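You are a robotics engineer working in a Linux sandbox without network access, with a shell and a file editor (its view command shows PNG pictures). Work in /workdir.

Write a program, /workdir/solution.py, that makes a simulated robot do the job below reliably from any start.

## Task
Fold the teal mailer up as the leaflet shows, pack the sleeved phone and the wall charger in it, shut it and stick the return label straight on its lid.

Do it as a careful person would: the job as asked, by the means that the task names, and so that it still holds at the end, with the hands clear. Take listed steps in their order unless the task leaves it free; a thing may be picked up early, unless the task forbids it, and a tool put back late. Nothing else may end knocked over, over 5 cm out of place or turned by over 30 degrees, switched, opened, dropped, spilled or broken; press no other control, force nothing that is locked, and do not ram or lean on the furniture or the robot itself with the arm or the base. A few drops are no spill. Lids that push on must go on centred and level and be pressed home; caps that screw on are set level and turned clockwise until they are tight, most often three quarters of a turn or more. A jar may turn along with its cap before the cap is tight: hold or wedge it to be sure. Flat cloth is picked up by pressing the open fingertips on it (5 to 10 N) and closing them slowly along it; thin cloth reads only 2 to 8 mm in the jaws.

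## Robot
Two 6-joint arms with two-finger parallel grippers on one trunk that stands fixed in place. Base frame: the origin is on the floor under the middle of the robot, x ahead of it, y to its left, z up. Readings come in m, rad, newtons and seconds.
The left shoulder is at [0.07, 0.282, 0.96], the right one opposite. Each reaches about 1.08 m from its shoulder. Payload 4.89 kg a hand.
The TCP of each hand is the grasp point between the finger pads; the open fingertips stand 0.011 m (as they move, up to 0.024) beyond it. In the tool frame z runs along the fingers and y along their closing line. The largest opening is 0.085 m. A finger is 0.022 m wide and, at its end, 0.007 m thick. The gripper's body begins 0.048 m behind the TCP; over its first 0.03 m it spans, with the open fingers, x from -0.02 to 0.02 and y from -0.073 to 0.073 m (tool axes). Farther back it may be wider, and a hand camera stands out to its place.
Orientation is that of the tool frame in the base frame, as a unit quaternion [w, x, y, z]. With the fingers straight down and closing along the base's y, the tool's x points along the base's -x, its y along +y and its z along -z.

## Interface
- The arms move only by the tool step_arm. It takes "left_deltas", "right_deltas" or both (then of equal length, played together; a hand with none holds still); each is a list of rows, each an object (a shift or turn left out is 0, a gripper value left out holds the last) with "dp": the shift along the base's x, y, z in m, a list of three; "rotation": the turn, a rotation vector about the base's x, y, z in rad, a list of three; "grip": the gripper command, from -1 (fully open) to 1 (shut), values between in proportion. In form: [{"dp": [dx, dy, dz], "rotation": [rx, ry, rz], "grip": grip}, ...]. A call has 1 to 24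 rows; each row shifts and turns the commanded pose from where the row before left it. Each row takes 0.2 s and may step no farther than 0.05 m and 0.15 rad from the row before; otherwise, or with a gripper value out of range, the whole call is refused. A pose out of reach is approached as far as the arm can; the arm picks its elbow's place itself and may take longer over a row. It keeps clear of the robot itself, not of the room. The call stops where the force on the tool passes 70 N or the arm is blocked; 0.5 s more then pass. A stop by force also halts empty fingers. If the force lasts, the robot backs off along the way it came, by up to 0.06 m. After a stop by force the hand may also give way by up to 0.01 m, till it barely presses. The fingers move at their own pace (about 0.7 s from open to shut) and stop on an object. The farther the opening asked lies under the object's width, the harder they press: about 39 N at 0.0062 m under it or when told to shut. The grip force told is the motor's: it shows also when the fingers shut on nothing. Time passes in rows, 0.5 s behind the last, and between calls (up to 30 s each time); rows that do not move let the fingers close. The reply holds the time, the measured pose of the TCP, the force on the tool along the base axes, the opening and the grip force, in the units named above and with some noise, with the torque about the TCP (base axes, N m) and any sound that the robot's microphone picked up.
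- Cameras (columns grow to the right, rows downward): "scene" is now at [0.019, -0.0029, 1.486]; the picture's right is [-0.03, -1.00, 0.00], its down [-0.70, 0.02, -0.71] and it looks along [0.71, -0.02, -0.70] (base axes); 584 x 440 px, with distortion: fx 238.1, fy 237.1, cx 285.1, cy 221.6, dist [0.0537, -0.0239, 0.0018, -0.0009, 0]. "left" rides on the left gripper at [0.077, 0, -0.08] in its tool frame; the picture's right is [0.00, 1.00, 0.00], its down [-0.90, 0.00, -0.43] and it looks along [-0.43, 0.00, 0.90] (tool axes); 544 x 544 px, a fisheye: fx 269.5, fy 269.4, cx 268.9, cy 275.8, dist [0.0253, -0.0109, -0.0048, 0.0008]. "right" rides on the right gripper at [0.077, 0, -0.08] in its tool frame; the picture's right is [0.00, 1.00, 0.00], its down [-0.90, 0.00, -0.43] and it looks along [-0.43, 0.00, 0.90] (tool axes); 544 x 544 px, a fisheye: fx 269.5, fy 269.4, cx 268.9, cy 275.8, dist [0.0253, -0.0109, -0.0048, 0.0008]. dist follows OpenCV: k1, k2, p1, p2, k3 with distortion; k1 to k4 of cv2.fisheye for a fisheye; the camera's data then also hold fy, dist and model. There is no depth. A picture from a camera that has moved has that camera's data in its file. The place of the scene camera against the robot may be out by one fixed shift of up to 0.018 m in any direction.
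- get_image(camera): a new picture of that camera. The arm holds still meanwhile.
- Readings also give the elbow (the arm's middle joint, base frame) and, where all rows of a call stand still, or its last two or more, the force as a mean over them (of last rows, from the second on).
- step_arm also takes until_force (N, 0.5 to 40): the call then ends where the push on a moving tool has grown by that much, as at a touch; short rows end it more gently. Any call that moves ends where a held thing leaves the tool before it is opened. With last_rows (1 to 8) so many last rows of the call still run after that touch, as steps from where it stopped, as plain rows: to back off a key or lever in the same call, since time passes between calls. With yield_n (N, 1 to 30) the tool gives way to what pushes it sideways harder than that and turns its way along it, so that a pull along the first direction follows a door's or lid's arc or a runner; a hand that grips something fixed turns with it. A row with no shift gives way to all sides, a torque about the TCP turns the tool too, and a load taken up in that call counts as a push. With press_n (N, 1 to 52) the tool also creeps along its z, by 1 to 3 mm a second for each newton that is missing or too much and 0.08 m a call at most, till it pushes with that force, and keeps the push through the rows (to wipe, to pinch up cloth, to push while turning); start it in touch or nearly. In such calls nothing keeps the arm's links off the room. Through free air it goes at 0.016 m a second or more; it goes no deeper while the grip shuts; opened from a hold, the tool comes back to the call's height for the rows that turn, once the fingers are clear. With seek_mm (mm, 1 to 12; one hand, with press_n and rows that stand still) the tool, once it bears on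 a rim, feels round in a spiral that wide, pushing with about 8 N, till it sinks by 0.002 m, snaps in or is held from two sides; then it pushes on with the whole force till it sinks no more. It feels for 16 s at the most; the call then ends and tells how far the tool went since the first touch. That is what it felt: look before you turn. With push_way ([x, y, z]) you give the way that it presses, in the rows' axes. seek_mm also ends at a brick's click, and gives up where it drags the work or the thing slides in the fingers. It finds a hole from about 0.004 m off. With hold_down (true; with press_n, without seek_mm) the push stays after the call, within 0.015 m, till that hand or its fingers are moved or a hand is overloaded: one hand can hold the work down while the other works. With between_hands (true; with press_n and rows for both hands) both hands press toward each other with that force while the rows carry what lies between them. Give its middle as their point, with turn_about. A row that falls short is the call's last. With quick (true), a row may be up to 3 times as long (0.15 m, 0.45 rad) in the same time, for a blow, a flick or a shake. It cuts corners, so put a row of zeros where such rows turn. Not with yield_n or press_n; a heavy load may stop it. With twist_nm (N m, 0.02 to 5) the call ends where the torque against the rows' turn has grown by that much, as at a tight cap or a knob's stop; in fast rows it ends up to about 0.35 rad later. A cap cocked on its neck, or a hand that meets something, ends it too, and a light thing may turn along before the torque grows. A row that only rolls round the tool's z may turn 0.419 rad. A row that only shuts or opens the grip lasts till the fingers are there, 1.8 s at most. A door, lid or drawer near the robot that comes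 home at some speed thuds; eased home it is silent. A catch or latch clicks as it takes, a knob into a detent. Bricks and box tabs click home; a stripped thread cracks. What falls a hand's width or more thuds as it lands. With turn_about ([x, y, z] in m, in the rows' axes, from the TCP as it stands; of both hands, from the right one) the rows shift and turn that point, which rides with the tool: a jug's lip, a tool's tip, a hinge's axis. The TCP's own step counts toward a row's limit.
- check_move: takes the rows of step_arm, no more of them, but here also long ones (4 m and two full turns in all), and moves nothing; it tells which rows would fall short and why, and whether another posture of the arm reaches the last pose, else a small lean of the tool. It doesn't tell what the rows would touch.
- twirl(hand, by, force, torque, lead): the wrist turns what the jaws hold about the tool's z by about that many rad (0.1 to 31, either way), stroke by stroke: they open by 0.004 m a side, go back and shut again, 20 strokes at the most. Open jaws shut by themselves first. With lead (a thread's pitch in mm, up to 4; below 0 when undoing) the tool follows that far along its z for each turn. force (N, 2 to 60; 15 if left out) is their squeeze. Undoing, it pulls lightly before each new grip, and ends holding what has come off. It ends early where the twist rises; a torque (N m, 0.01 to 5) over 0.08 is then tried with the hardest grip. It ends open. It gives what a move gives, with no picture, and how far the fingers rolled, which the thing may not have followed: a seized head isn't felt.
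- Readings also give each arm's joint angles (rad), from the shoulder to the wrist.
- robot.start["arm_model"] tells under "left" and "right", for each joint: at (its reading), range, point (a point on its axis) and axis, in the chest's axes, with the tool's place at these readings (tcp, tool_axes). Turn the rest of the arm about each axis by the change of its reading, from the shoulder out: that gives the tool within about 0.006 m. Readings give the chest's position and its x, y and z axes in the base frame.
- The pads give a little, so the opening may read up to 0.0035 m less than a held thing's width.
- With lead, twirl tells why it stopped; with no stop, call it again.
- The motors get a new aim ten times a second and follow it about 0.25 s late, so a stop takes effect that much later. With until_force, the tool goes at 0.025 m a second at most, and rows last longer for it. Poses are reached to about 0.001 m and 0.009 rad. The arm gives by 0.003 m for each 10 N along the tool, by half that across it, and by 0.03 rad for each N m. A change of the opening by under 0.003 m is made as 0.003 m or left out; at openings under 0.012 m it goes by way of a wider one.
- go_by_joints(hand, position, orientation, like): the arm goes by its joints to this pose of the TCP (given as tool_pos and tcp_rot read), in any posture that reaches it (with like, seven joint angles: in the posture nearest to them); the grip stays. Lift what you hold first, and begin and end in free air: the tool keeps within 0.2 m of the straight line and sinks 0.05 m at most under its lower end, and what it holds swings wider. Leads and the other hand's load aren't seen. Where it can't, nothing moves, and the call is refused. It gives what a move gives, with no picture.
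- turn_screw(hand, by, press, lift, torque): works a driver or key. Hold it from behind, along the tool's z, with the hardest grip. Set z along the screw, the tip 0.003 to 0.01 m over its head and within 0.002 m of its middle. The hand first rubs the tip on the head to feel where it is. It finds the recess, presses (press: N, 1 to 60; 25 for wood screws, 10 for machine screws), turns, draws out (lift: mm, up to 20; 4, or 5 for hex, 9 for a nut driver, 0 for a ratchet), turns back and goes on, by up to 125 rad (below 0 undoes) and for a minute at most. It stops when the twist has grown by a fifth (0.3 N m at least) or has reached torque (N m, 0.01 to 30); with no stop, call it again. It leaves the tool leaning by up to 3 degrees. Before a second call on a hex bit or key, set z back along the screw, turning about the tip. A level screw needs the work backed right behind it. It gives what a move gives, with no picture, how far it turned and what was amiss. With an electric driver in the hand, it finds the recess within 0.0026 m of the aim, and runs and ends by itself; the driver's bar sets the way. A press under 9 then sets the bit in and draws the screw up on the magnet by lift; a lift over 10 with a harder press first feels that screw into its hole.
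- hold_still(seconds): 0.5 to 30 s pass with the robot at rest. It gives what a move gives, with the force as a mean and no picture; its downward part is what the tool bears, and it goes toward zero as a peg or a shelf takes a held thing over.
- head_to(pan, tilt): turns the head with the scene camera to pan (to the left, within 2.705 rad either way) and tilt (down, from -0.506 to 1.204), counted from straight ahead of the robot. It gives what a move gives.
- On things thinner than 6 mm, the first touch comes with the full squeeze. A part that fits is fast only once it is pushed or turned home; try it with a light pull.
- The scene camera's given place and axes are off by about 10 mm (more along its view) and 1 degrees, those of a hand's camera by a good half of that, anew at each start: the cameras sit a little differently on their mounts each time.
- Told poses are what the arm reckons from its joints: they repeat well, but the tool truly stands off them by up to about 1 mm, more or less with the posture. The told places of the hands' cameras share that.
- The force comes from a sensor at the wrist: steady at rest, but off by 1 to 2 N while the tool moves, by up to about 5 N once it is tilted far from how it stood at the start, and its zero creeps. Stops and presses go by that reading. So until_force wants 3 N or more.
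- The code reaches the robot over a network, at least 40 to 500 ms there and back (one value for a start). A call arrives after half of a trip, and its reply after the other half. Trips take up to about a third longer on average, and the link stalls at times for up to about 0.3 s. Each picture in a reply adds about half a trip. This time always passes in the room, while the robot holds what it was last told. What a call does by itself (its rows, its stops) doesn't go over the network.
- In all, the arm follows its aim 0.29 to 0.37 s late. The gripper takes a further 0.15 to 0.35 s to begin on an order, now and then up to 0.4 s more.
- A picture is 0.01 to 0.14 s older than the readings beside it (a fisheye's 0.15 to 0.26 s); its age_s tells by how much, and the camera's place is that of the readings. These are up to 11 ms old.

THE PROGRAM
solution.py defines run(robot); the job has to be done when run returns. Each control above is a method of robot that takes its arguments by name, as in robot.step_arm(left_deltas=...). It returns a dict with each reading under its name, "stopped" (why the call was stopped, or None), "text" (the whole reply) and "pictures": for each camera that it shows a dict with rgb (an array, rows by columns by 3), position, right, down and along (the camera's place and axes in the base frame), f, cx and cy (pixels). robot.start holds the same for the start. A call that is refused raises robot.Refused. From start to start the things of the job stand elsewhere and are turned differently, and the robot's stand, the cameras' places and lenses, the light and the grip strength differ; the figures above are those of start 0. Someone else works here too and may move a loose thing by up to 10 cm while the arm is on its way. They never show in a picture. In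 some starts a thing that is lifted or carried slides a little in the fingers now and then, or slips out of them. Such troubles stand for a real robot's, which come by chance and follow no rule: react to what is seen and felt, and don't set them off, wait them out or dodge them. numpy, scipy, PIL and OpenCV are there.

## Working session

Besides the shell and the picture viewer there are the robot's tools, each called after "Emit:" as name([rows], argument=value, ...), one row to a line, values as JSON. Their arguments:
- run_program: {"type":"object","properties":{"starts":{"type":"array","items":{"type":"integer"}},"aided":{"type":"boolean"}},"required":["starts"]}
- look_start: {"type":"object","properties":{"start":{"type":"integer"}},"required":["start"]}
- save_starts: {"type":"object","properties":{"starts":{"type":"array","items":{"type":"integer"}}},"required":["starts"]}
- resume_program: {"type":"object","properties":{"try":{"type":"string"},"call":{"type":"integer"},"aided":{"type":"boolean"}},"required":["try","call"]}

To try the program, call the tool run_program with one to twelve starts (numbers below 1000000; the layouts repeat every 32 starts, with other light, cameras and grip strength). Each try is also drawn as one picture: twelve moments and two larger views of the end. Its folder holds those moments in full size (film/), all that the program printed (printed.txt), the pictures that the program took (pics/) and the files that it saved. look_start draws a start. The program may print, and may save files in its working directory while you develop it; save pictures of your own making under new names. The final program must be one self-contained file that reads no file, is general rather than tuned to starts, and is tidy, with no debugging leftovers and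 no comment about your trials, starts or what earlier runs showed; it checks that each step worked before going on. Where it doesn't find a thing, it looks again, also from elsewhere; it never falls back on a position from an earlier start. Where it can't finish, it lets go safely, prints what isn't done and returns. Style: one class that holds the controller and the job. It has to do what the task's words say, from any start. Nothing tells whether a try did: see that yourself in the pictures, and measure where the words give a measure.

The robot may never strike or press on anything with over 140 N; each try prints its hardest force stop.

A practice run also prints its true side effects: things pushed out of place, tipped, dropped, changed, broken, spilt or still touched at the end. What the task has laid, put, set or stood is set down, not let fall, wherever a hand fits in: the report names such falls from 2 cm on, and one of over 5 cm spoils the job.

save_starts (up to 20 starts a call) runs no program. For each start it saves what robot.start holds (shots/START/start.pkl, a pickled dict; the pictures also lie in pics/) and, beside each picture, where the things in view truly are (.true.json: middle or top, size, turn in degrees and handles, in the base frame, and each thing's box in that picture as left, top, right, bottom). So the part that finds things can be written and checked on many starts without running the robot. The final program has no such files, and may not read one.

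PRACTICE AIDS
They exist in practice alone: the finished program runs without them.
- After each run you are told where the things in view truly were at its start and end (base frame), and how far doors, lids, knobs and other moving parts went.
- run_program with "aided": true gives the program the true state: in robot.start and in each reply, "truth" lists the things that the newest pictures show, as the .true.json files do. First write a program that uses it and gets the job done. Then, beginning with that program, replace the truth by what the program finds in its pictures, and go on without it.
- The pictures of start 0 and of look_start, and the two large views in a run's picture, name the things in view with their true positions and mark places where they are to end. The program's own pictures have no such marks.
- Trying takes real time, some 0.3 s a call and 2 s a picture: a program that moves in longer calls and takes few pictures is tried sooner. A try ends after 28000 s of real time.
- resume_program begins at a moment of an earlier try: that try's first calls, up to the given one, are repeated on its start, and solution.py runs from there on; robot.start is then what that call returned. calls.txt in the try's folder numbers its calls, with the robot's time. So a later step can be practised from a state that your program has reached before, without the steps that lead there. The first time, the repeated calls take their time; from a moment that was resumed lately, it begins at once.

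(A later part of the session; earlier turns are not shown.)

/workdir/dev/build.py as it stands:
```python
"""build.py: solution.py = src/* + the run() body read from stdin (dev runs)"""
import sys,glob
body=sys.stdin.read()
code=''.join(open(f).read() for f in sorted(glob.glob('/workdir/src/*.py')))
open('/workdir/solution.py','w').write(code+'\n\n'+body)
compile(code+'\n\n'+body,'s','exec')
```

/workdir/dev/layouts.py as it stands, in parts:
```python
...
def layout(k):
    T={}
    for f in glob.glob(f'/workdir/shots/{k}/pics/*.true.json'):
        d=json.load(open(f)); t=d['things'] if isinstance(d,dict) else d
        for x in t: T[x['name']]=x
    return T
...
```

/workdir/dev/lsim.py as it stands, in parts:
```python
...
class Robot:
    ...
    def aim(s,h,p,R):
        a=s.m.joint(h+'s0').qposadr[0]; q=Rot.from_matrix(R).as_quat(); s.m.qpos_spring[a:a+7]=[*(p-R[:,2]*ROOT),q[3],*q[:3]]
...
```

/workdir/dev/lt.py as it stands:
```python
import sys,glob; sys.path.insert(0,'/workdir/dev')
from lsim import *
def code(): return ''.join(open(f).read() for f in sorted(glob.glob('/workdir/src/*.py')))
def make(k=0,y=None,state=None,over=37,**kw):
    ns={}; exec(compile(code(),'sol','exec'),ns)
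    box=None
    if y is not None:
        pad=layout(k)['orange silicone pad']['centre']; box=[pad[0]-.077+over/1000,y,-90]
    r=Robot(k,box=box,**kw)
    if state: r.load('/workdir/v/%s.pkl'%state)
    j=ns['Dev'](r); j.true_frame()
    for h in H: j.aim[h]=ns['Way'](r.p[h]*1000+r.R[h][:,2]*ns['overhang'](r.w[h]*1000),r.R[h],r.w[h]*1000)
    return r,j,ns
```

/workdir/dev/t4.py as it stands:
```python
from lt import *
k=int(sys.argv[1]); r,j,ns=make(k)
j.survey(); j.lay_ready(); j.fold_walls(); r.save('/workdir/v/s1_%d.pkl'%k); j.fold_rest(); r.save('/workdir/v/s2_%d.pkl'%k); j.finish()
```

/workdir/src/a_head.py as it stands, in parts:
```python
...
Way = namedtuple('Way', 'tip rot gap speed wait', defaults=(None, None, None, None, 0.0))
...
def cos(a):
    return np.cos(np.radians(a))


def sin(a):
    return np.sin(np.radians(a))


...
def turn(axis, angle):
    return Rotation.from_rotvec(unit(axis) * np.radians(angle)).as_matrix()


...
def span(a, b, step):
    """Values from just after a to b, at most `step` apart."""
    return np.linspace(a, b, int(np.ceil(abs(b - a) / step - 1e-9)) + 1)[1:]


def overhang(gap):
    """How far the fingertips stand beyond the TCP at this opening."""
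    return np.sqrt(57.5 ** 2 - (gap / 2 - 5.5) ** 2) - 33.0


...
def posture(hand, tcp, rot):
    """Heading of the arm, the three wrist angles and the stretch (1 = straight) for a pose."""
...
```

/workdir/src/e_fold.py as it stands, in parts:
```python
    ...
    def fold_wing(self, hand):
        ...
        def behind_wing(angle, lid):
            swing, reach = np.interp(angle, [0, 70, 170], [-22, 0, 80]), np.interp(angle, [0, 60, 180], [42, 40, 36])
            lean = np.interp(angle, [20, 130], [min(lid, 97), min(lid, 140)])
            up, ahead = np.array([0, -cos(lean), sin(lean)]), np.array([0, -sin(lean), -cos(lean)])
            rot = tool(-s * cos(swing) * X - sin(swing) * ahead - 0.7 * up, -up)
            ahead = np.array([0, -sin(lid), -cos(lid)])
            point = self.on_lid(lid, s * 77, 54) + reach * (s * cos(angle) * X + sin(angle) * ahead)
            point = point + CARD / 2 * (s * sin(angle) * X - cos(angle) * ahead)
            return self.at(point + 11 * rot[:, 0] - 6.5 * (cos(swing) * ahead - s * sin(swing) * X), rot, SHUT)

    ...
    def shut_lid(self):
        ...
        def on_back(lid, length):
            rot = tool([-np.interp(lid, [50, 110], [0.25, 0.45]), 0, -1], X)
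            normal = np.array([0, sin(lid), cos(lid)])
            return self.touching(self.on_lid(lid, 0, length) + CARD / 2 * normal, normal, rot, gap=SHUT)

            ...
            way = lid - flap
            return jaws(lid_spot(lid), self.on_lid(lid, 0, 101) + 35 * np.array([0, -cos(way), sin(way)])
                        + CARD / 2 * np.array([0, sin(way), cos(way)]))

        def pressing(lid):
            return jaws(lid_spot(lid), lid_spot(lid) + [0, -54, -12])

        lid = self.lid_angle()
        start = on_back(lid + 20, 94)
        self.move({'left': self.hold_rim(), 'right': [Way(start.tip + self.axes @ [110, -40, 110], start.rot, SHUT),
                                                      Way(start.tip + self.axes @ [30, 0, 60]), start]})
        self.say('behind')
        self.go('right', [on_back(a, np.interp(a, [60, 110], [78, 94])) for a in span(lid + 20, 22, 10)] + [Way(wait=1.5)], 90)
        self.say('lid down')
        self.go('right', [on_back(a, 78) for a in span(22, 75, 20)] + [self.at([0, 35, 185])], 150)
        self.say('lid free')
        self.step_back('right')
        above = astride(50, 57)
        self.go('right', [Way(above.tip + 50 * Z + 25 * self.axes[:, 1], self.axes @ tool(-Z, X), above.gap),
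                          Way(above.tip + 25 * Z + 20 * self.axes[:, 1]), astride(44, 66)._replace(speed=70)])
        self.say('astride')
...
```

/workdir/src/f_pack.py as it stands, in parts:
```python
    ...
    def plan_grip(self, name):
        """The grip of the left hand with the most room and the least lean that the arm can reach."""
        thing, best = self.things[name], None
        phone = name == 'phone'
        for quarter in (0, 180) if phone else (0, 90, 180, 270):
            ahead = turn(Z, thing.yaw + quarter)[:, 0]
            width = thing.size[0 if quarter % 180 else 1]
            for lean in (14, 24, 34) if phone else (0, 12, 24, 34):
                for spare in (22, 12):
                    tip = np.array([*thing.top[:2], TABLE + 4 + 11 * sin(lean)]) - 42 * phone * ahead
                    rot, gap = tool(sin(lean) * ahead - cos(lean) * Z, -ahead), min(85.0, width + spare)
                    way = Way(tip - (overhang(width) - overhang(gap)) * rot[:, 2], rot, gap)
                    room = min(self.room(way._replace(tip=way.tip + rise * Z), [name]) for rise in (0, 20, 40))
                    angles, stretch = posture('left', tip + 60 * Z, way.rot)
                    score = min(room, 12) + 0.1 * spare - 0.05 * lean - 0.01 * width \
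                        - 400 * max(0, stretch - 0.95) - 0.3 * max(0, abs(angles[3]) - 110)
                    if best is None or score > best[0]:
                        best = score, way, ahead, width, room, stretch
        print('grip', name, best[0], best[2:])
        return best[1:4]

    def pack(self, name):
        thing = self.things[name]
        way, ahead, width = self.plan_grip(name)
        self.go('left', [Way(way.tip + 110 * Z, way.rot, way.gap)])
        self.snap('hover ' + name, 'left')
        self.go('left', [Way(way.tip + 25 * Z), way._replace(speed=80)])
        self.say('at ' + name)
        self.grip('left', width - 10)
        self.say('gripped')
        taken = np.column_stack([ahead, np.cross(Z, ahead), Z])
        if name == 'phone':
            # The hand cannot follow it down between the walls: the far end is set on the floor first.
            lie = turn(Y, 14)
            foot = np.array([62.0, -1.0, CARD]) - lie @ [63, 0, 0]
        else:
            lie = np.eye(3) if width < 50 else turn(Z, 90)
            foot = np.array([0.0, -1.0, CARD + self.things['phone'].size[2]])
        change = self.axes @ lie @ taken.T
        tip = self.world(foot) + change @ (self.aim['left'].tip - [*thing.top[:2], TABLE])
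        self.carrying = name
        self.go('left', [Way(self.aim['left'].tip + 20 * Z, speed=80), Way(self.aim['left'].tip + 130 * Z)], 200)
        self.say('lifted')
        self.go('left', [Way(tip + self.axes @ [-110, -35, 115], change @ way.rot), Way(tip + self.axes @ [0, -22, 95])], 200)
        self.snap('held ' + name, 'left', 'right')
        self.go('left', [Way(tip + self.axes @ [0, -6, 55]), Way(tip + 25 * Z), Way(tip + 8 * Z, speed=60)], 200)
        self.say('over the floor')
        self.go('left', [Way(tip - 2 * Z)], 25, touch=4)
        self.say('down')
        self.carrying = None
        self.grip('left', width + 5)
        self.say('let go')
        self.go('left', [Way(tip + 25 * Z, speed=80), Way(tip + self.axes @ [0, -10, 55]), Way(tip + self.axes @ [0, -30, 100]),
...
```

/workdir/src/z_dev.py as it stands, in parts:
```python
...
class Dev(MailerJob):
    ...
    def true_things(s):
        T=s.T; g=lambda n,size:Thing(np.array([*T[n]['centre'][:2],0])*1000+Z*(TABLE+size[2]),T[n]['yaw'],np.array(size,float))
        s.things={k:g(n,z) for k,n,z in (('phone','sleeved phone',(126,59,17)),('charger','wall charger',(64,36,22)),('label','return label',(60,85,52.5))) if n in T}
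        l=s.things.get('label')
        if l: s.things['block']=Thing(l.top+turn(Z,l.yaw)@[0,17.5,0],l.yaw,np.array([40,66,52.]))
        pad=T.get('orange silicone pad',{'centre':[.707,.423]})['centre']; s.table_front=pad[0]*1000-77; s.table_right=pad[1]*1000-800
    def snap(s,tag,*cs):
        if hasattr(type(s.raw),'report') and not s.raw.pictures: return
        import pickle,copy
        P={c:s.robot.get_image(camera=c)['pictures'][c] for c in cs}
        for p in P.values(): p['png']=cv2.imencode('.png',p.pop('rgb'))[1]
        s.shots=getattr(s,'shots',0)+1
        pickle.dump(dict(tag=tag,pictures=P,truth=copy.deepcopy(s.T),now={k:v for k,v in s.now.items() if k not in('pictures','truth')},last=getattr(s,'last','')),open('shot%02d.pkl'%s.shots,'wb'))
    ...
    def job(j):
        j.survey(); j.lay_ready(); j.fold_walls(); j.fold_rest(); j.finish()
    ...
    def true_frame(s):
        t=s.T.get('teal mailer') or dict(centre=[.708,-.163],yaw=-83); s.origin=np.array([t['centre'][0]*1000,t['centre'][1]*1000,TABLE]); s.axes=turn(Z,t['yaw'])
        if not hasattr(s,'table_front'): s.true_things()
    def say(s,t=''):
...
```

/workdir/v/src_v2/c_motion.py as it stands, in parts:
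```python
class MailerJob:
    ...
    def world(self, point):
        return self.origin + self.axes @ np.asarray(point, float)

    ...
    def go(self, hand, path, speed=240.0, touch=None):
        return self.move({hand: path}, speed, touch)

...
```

```bash
cd /workdir; python3 - <<'E'
def sub(f,a,b,n=1):
    s=open(f).read(); assert a in s,(f,a); open(f,'w').write(s.replace(a,b,n))
e='src/e_fold.py'
sub(e,"start = on_back(lid + 20, 94)","start = on_back(lid, 94)")
sub(e,"Way(start.tip + self.axes @ [30, 0, 60]), start]","Way(start.tip + self.axes @ [30, 30, 60]), Way(start.tip + self.axes @ [0, 24, 0])]")
sub(e,"for a in span(lid + 20, 22, 10)]","for a in span(lid + 5, 22, 10)]")
E
cat > dev/flt.py <<'E'
import sys,re
ok=re.compile(r'\.(pad|fol)-(base|F|B|Lid|Tuck|[lr](FE|BE|O|T|I|W)|phone|charger):')
last=''
for l in open(sys.argv[1]):
    if re.match(r' *[\d.]+ #',l): last=l.split(':')[0].strip(); full=l; continue
    if l.startswith('        '):
        body,_,bad=l.strip().partition('!!')
        c=[x for x in body.split() if not ok.search(x) and int(x.split(':')[1])>=2]
        if c or bad: print(last,'|',' '.join(c),bad)
    elif l.startswith(('Trace','  File','Failed','sol','Key','Val','Ind','Type','Name','Attr')) or '70 N' in l: print(l.rstrip()[:150])
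print('END',full[:60].strip())
E
cd dev; python3 flt.py ../v/o2.txt; for k in 16 11; do (python3 t4.py $k > ../v/o$k.txt 2>&1 &) ; done; sleep 62; for k in 16 11; do echo == $k; python3 flt.py ../v/o$k.txt; done
```

```text
69.3 #31 raised | l.cam-F:2 
73.9 #32 held | l.cam-F:2 
78.7 #33 on wall | r.link-rW:3 
127.5 #46 over | l.link-lFE:4 
143.3 #51 over | r.body-rW:5 
243.1 #87 behind |   left stretch 1.01, left limit 0.04
250.9 #89 wing over |   left stretch 1.03, left limit 0.04
254.9 #90 wing |   left stretch 1.03, left limit 0.04
275.8 #98 behind |   right stretch 0.99
282.6 #100 wing over | l.outer-lW:2 
END 398.9 #154 box:  box(0 0 y0 t0) l(-131 14 250)F(0 0 0)w2 r(1
== 16
68.7 #28 on wall | r.link-rW:4 
117.5 #41 over | l.link-lFE:4 
133.3 #46 over | r.body-rW:5 
272.8 #95 wing over | l.outer-lW:2 
END 393.5 #149 box:  box(0 0 y0 t119) l(-296 -25 251)F(0 0 0)w2
== 11
69.1 #28 on wall | r.link-rW:3 
117.9 #41 over | l.link-lFE:4 
133.7 #46 over | r.body-rW:5 
273.2 #95 wing over | l.outer-lW:2 
305.6 #112 at charger |   left stretch 1.02, left limit 0.04
306.6 #113 gripped |   left stretch 1.02, left limit 0.04
308.2 #114 lifted |   left stretch 1.03, left limit 0.04
312.8 #116 over the floor |   left stretch 0.99
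END 388.9 #149 box:  box(0 0 y0 t0) l(-131 14 250)F(0 0 0)w2 r(1
```

```bash
cd /workdir; grep -v '^ *$' v/o16.txt | cut -c1-150 | grep -n -B22 -m1 't1[01][0-9])' | tail -26; grep grip v/o11.txt | cut -c1-200
```

```text
199-338.4 #125 steered: Lid=54 Tuck=117 lW=152 box(2 0 y-0 t0) l(-97 6 57)F(-4 0 20)w1 r(1 -24 94)F(0 -4 5)w34
200-        r.pad-Lid:5 r.pad-Tuck:3 l.pad-lT:6
201-339.6 #126 entered: Lid=62 Tuck=118 lI=90 lW=151 box(2 1 y-0 t0) phone(-15 -11 34 y-177 t19) charg(46 -11 36 y3 t35) l(-97 6 57)F(-4 0 20)w1 r(1 -27 8
202-        r.pad-Lid:3 r.pad-Tuck:3 l.pad-lT:5
203-344.8 #127 shut: F=86 Lid=81 Tuck=96 lT=85 lI=93 lW=138 rT=85 rI=94 rW=88 box(3 1 y-0 t0) phone(-13 -9 20 y-180 t9) charg(52 -7 34 y3 t47) l(-97 6 55)
204-        r.pad-Lid:18 r.pad-Tuck:3 l.pad-lT:5 l.pad-lO:6
205-346.4 #128 let go: Lid=63 Tuck=100 lT=84 lI=90 lW=108 rT=84 rI=90 rW=91 box(3 1 y-0 t0) phone(-10 -9 20 y-180 t8) charg(55 -7 41 y-0 t63) l(-97 6 55)F
206-        r.pad-Lid:14 l.pad-lO:6
207-349.6 #129 box: Lid=33 Tuck=63 lW=102 box(0 0 y0 t0) l(-135 13 251)F(0 0 0)w2 r(128 13 251)F(0 0 0)w2
208-        l.pad-lO:6 r.pad-Tuck:1
209-351.8 #130 things:  box(0 -0 y0 t0) l(-337 62 291)F(0 0 0)w2 r(128 13 251)F(0 0 0)w2
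210-357.2 #132 at label: Tuck=62 box(0 -0 y0 t0) phone(-12 -10 19 y-180 t7) charg(52 -8 43 y-1 t63) l(-329 242 55)F(0 0 0)w32 r(128 13 251)F(0 0 0)w2
211-358.9 #134 pinched:  box(-0 0 y-0 t0) l(-329 241 59)F(0 0 0)w0 r(128 13 251)F(0 0 0)w2
212-361.9 #135 peeled:  box(-0 -0 y-0 t0) l(-325 250 122)F(0 0 0)w0 r(128 13 251)F(0 0 0)w2
213-365.5 #136 over the lid: Lid=41 lI=89 rI=89 box(96 -31 y25 t3) phone(92 -45 11 y-155 t3) charg(138 -22 31 y25 t3) l(19 -22 130)F(-1 -0 0)w0 r(128 13 2
214-        l.fol-lW:3 l.fol-Lid:3
215-367.9 #137 laid: Lid=28 Tuck=60 lW=96 rW=85 box(98 -173 y-44 t120) phone(135 -133 -706 y121 t180) charg(157 -143 -726 y-56 t180) l(20 -30 69)F(0 0 0)w
216-        l.fol-Lid:2
217-372.1 #139 pinned:  box(98 -173 y-44 t120) l(20 -30 69)F(0 0 0)w0 r(20 28 57)F(0 0 0)w1
218-376.9 #141 out:  box(98 -173 y-44 t120) l(20 -90 110)F(0 0 0)w14 r(20 28 57)F(0 0 0)w1
219-382.5 #143 dab: Lid=29 Tuck=59 lW=95 box(98 -173 y-44 t120) l(-132 14 251)F(0 0 0)w2 r(20 28 55)F(0 0 0)w30
220-385.9 #145 dab:  box(98 -173 y-44 t120) l(-132 14 251)F(0 0 0)w2 r(20 0 54)F(0 0 0)w30
221:389.5 #147 dab:  box(98 -173 y-44 t119) l(-132 14 251)F(0 0 0)w2 r(20 -28 53)F(0 0 0)w30
grip phone 10.806770597706336 (array([ 0.3, -0.9,  0. ]), np.float64(59.0), np.float64(10.896770597706336), np.float64(0.7310071937006016))
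289.2 #103 gripped:  box(0 -0 y0 t0) l(-272 62 10)F(0 0 -0)w59 r(190 -38 251)F(0 0 0)w2
grip charger -19.721102440868314 (array([1. , 0.3, 0. ]), np.float64(64.0), np.float64(26.51460051623257), np.float64(1.0289527561021707))
306.6 #113 gripped:  box(0 -0 y0 t0) l(-217 299 9)F(-0 -0 0)w64 r(191 -39 251)F(0 0 0)w2
```

```bash
cd /workdir; grep -v '^ *$' v/o16.txt | cut -c1-190 | sed -n '160,182p'
```

```text
296.8 #106 over the floor: Lid=-73 lW=107 rW=101 box(38 -14 y0 t0) phone(3 -6 52 y180 t21) l(-37 -6 65)F(3 -7 47)w59 r(153 -32 251)F(0 0 0)w2
        l.pad-phone:19 l.fol-lW:7 l.pad-lW:0
   >> touch: the push has grown
297.6 #107 down: Lid=-74 lW=114 box(38 -13 y1 t1) phone(2 -6 46 y179 t27) l(-35 -5 61)F(5 -6 46)w59 r(153 -32 251)F(0 0 0)w2
        l.fol-lW:6 l.pad-phone:18
298.5 #108 let go: Lid=-84 lW=118 box(38 -12 y1 t0) phone(3 -5 43 y-179 t31) l(-34 -4 58)F(4 -1 37)w64 r(153 -32 251)F(0 0 0)w2
        l.fol-lW:13 l.pad-phone:16 l.pad-lI:34 l.pad-lT:2
302.3 #109 resync left [-4.5 -2.5 21.4]: Lid=-43 lW=102 box(32 -5 y-2 t0) phone(-2 -6 44 y-175 t30) l(-135 19 229)F(0 0 0)w2 r(153 -32 251)F(0 0 0)w2
        l.fol-lW:14 l.pad-lT:3 l.pad-lI:32 l.pad-phone:2
302.3 #109 packed:  box(32 -5 y-2 t0) l(-135 19 229)F(0 0 0)w2 r(153 -32 251)F(0 0 0)w2
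302.3 #109 box:  box(0 0 y0 t0) l(-167 19 229)F(0 0 0)w2 r(122 -23 251)F(0 0 0)w2
304.5 #110 things:  box(0 0 y-0 t0) l(-332 67 291)F(0 0 0)w2 r(122 -23 251)F(0 0 0)w2
grip charger 13.84 (array([-0.1, -1. ,  0. ]), np.float64(36.0), np.float64(145.36672807667827), np.float64(0.8428802224475695))
308.9 #112 at charger:  box(0 0 y0 t0) l(-379 34 8)F(0 0 0)w58 r(122 -23 251)F(0 0 0)w2
309.9 #113 gripped:  box(0 0 y0 t0) l(-379 34 4)F(-0 0 0)w35 r(122 -23 251)F(0 0 0)w2
        l.pad-charger:19
311.5 #114 lifted:  box(0 0 y0 t0) charg(-379 34 141 y4 t0) l(-379 34 134)F(0 0 -0)w35 r(122 -23 251)F(0 0 0)w2
        l.pad-charger:19
315.7 #116 over the floor: F=87 box(-0 0 y0 t0) charg(2 -2 51 y-0 t19) l(4 -2 41)F(6 -1 19)w36 r(122 -23 251)F(0 0 0)w2
        l.pad-charger:20
   >> touch: the push has grown
316.5 #117 down:  box(-1 0 y0 t0) charg(2 -2 48 y-0 t23) l(4 -2 38)F(6 -1 19)w36 r(122 -23 251)F(0 0 0)w2
        l.pad-charger:10
```

```bash
cd /workdir; grep -v '^ *$' v/o16.txt | cut -c1-190 | sed -n '150,159p'
```

```text
        l.pad-base:17
282.6 #99 box:  box(0 0 y0 t0) l(-110 -33 251)F(0 0 0)w2 r(153 -32 251)F(0 0 0)w2
        l.pad-base:14
284.6 #100 things:  box(0 -0 y0 t0) l(-281 -43 252)F(0 0 0)w2 r(153 -32 251)F(0 0 0)w2
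grip phone 12.91 (array([1. , 0.1, 0. ]), np.float64(59.0), np.float64(70.00489596993646), np.float64(0.920426865560958))
288.8 #102 at phone:  box(0 -0 y0 t0) l(-191 115 13)F(0 0 0)w81 r(153 -32 251)F(0 0 0)w2
289.8 #103 gripped:  box(0 -0 y0 t0) l(-192 117 7)F(0 -0 0)w59 r(153 -32 251)F(0 0 0)w2
        l.pad-phone:17
291.4 #104 lifted: Lid=-32 box(0 -0 y0 t0) phone(-198 158 137 y-81 t1) l(-191 116 135)F(-0 -0 -2)w59 r(153 -32 251)F(0 0 0)w2
        l.pad-phone:18
```

```bash
cd /workdir; python3 - <<'E'
def sub(f,a,b,n=1):
    s=open(f).read(); assert a in s,(f,a); open(f,'w').write(s.replace(a,b,n))
e='src/e_fold.py'
sub(e,"[-22, 0, 80]), np.interp","[-13, 0, 80]), np.interp")
sub(e,"[min(lid, 97), min(lid, 140)]","[min(lid, 97), min(lid, 112)]")
f='src/f_pack.py'
sub(f,"else (0, 12, 24, 34):","else (0, 12, 24, 34, 44):")
sub(f,"for lean in (14, 24, 34) if phone","for lean in (14, 22, 30) if phone")
sub(f,"posture('left', tip + 60 * Z, way.rot)","posture('left', way.tip - overhang(gap) * rot[:, 2] + 25 * Z, way.rot)")
sub(f,"max(0, stretch - 0.95)","max(0, stretch - 0.96)")
sub(f,"print('grip', name, best[0], best[2:])","print('grip', name, 'lean %.0f' % np.degrees(np.arccos(-best[1].rot[2, 2])), np.round(best[3:], 2))")
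sub(f,"Way(way.tip + 110 * Z, way.rot, way.gap)","Way(way.tip + 50 * Z - 65 * way.rot[:, 2], way.rot, way.gap)")
sub(f,"lie = np.eye(3) if width < 50 else turn(Z, 90)","lie = turn(Z, 90)")
s=open(f).read()
a=s.index("        self.go('left', [Way(self.aim['left'].tip + 20 * Z, speed=80)"); b=s.index("        self.snap('held '")
s=s[:a]+'''        lifted, beside = self.aim['left'].tip + 55 * Z - 55 * way.rot[:, 2], self.world([-225, -55, 120])
        self.go('left', [Way(self.aim['left'].tip + 20 * Z, speed=80), Way(lifted)], 200)
        self.say('lifted')
        self.go('left', [Way(0.4 * lifted + 0.6 * beside), Way(beside, change @ way.rot), Way(tip + self.axes @ [0, -25, 90])], 200)
'''+s[b:]
open(f,'w').write(s)
E
cat > dev/t5.py <<'E'
from lt import *
# kinematic check of the picks for all layouts
for k in range(32):
    ns={}; exec(compile(code(),'sol','exec'),ns)
    j=ns['Dev'].__new__(ns['Dev']); j.T=layout(k); j.true_things(); print(k,end=' ')
    import io,contextlib
    for n in('phone','charger'):
        b=io.StringIO()
        with contextlib.redirect_stdout(b): w=j.plan_grip(n)[0]
        print(b.getvalue().strip()[5:],'roll %.0f'%ns['posture']('left',w.tip,w.rot)[0][3],end=' | ')
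    l=j.things['label']; ah=ns['turn']([0,0,1],l.yaw)[:,1]; Z=np.array([0,0,1.]); R=ns['tool'](np.cos(.541)*ah-np.sin(.541)*Z,np.cross(Z,ah))
    q,L,kk=ik('left',(l.top-30*ah+2*Z-24*R[:,2])/1000,R); print('label %.2f w1z %.0f roll %.0f'%(L,kk['w1'][2]*1000,np.degrees(q[5])))
E
cd dev; python3 t5.py;  for k in 16 15; do (python3 t4.py $k > ../v/o$k.txt 2>&1 &) ; done; sleep 62; for k in 16 15; do echo == $k; python3 flt.py ../v/o$k.txt; done
```

```text
0 phone lean 14 [59.  74.1  0.8] roll 94 | charger lean 0 [36.  55.   0.9] roll -96 | label 0.67 w1z 849 roll -106
1 phone lean 14 [ 59.  108.    0.7] roll 3 | charger lean 0 [64.  37.1  0.9] roll 93 | label 0.70 w1z 850 roll -107
2 phone lean 14 [59.  -1.9  0.9] roll 21 | charger lean 34 [64.  18.   0.9] roll 44 | label 0.72 w1z 846 roll -83
3 phone lean 14 [ 59.  187.    0.6] roll -89 | charger lean 44 [64.  12.3  0.9] roll -68 | label 0.76 w1z 847 roll -100
4 phone lean 14 [ 59.  112.2   0.6] roll 30 | charger lean 0 [36.  40.1  0.9] roll -16 | label 0.63 w1z 848 roll -103
5 phone lean 14 [ 59.  157.    0.7] roll -27 | charger lean 24 [64.  13.3  0.9] roll -9 | label 0.83 w1z 848 roll -76
6 phone lean 14 [59.  66.5  0.8] roll 101 | charger lean 0 [36.  12.4  0.8] roll -58 | label 0.79 w1z 847 roll -101
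7 phone lean 14 [ 59.  117.    0.6] roll -78 | charger lean 0 [36.  31.1  1. ] roll 32 | label 0.66 w1z 846 roll -95
8 phone lean 14 [59.  45.   0.8] roll 39 | charger lean 34 [64.   9.2  1. ] roll 20 | label 0.92 w1z 873 roll -43
9 phone lean 14 [ 59.  185.4   0.7] roll -4 | charger lean 24 [36.  54.3  0.9] roll -43 | label 0.88 w1z 851 roll -69
10 phone lean 14 [59.  91.6  0.6] roll 21 | charger lean 0 [36.  19.4  0.9] roll -25 | label 0.62 w1z 851 roll -71
11 phone lean 14 [59.  48.8  0.8] roll 99 | charger lean 44 [64.  15.5  1. ] roll 29 | label 0.82 w1z 866 roll -50
12 phone lean 14 [59.  48.1  0.8] roll 85 | charger lean 0 [36.  29.7  0.9] roll -29 | label 0.77 w1z 850 roll -107
13 phone lean 14 [59.  48.5  0.7] roll -6 | charger lean 0 [36.  45.5  0.9] roll 18 | label 0.83 w1z 849 roll -73
14 phone lean 14 [59.  23.   0.9] roll 108 | charger lean 0 [36.  15.8  0.8] roll -32 | label 0.70 w1z 846 roll -89
15 phone lean 14 [59.  49.1  0.8] roll -73 | charger lean 12 [36.  46.9  0.9] roll -10 | label 0.78 w1z 846 roll -86
16 phone lean 14 [59.  70.   0.9] roll 21 | charger lean 0 [ 36.  115.4   0.8] roll -87 | label 0.90 w1z 848 roll -104
17 phone lean 14 [59.  34.6  0.7] roll 83 | charger lean 0 [36.  26.4  0.7] roll 37 | label 0.78 w1z 849 roll -74
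18 phone lean 14 [59.  29.   0.9] roll -103 | charger lean 0 [36.  18.6  0.8] roll 84 | label 0.84 w1z 848 roll -77
19 phone lean 14 [ 59.  131.2   0.7] roll 12 | charger lean 24 [64.   8.   0.9] roll 2 | label 0.75 w1z 847 roll -100
20 phone lean 14 [ 59.  122.6   0.8] roll -17 | charger lean 24 [36.   0.2  0.9] roll 7 | label 0.82 w1z 846 roll -87
21 phone lean 14 [59.  20.   0.8] roll 68 | charger lean 0 [36.  15.4  0.9] roll 33 | label 0.80 w1z 852 roll -68
22 phone lean 14 [59.  47.   0.8] roll -1 | charger lean 0 [36.  62.1  0.7] roll 84 | label 0.76 w1z 850 roll -73
23 phone lean 14 [ 59.  181.9   0.6] roll 28 | charger lean 0 [36.  38.1  0.9] roll 69 | label 0.75 w1z 847 roll -98
24 phone lean 14 [ 59.  127.5   0.7] roll -47 | charger lean 34 [64.  54.1  0.9] roll -54 | label 0.76 w1z 846 roll -94
25 phone lean 14 [59.  86.8  0.7] roll 62 | charger lean 0 [36.  17.6  0.9] roll 16 | label 0.63 w1z 846 roll -96
26 phone lean 14 [ 59.  133.3   0.6] roll 38 | charger lean 0 [36.  35.   0.9] roll -8 | label 0.73 w1z 849 roll -107
27 phone lean 14 [ 59.  146.8   0.6] roll -11 | charger lean 34 [64.   2.6  1. ] roll 22 | label 0.78 w1z 859 roll -58
28 phone lean 14 [59.  92.   0.6] roll -100 | charger lean 0 [36.  24.   0.8] roll 35 | label 0.74 w1z 848 roll -103
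29 phone lean 14 [59.  32.7  0.7] roll -87 | charger lean 0 [64.  22.1  0.7] roll 7 | label 0.64 w1z 851 roll -110
30 phone lean 14 [ 59.  122.6   0.6] roll 67 | charger lean 0 [36.  17.3  0.9] roll -31 | label 0.70 w1z 846 roll -86
31 phone lean 14 [59.  40.3  0.7] roll -57 | charger lean 0 [36.  30.3  0.7] roll 9 | label 0.81 w1z 849 roll -74
== 16
68.7 #28 on wall | r.link-rW:4 
117.5 #41 over | l.link-lFE:4 
133.3 #46 over | r.body-rW:5 
271.4 #95 wing over | l.outer-lW:2 
END 394.6 #149 box:  box(0 0 y0 t0) l(-131 14 250)F(0 0 0)w2 r(1
== 15
69.3 #31 raised | l.cam-F:2 
73.9 #32 held | l.cam-F:2 
78.7 #33 on wall | r.link-rW:3 
127.5 #46 over | l.link-lFE:4 
143.3 #51 over | r.body-rW:5 
281.2 #100 wing over | l.body-lW:2 l.outer-lW:2 
329.9 #125 behind |   right stretch 1.00, right limit -0.07
END 397.1 #154 box:  box(0 0 y0 t0) l(-131 14 250)F(0 0 0)w2 r(1
```

```bash
cd /workdir; python3 - <<'E'
def sub(f,a,b,n=1):
    s=open(f).read(); assert a in s,(f,a); open(f,'w').write(s.replace(a,b,n))
e='src/e_fold.py'
sub(e,"[0.25, 0.45]), 0, -1]","[0.25, 0.6]), 0, -1]")
sub(e,"[110, -40, 110]","[110, -20, 80]")
sub(e,"[30, 30, 60]","[45, 28, 35]")
sub('src/z_dev.py',"t=s.T.get('teal mailer') or dict(centre=[.708,-.163],yaw=-83); s.origin","t=s.T['teal mailer']; s.origin")
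E
cat > v/body.py <<'E'
def run(robot):
    import sys,traceback
    out=sys.stdout; sys.stdout=open('log.txt','w',buffering=1)
    try: Dev(robot).job()
    except Exception: traceback.print_exc(file=sys.stdout); out.write('exception\n')
    sys.stdout=out
E
python3 dev/build.py < v/body.py
```

```text
(no output)
```

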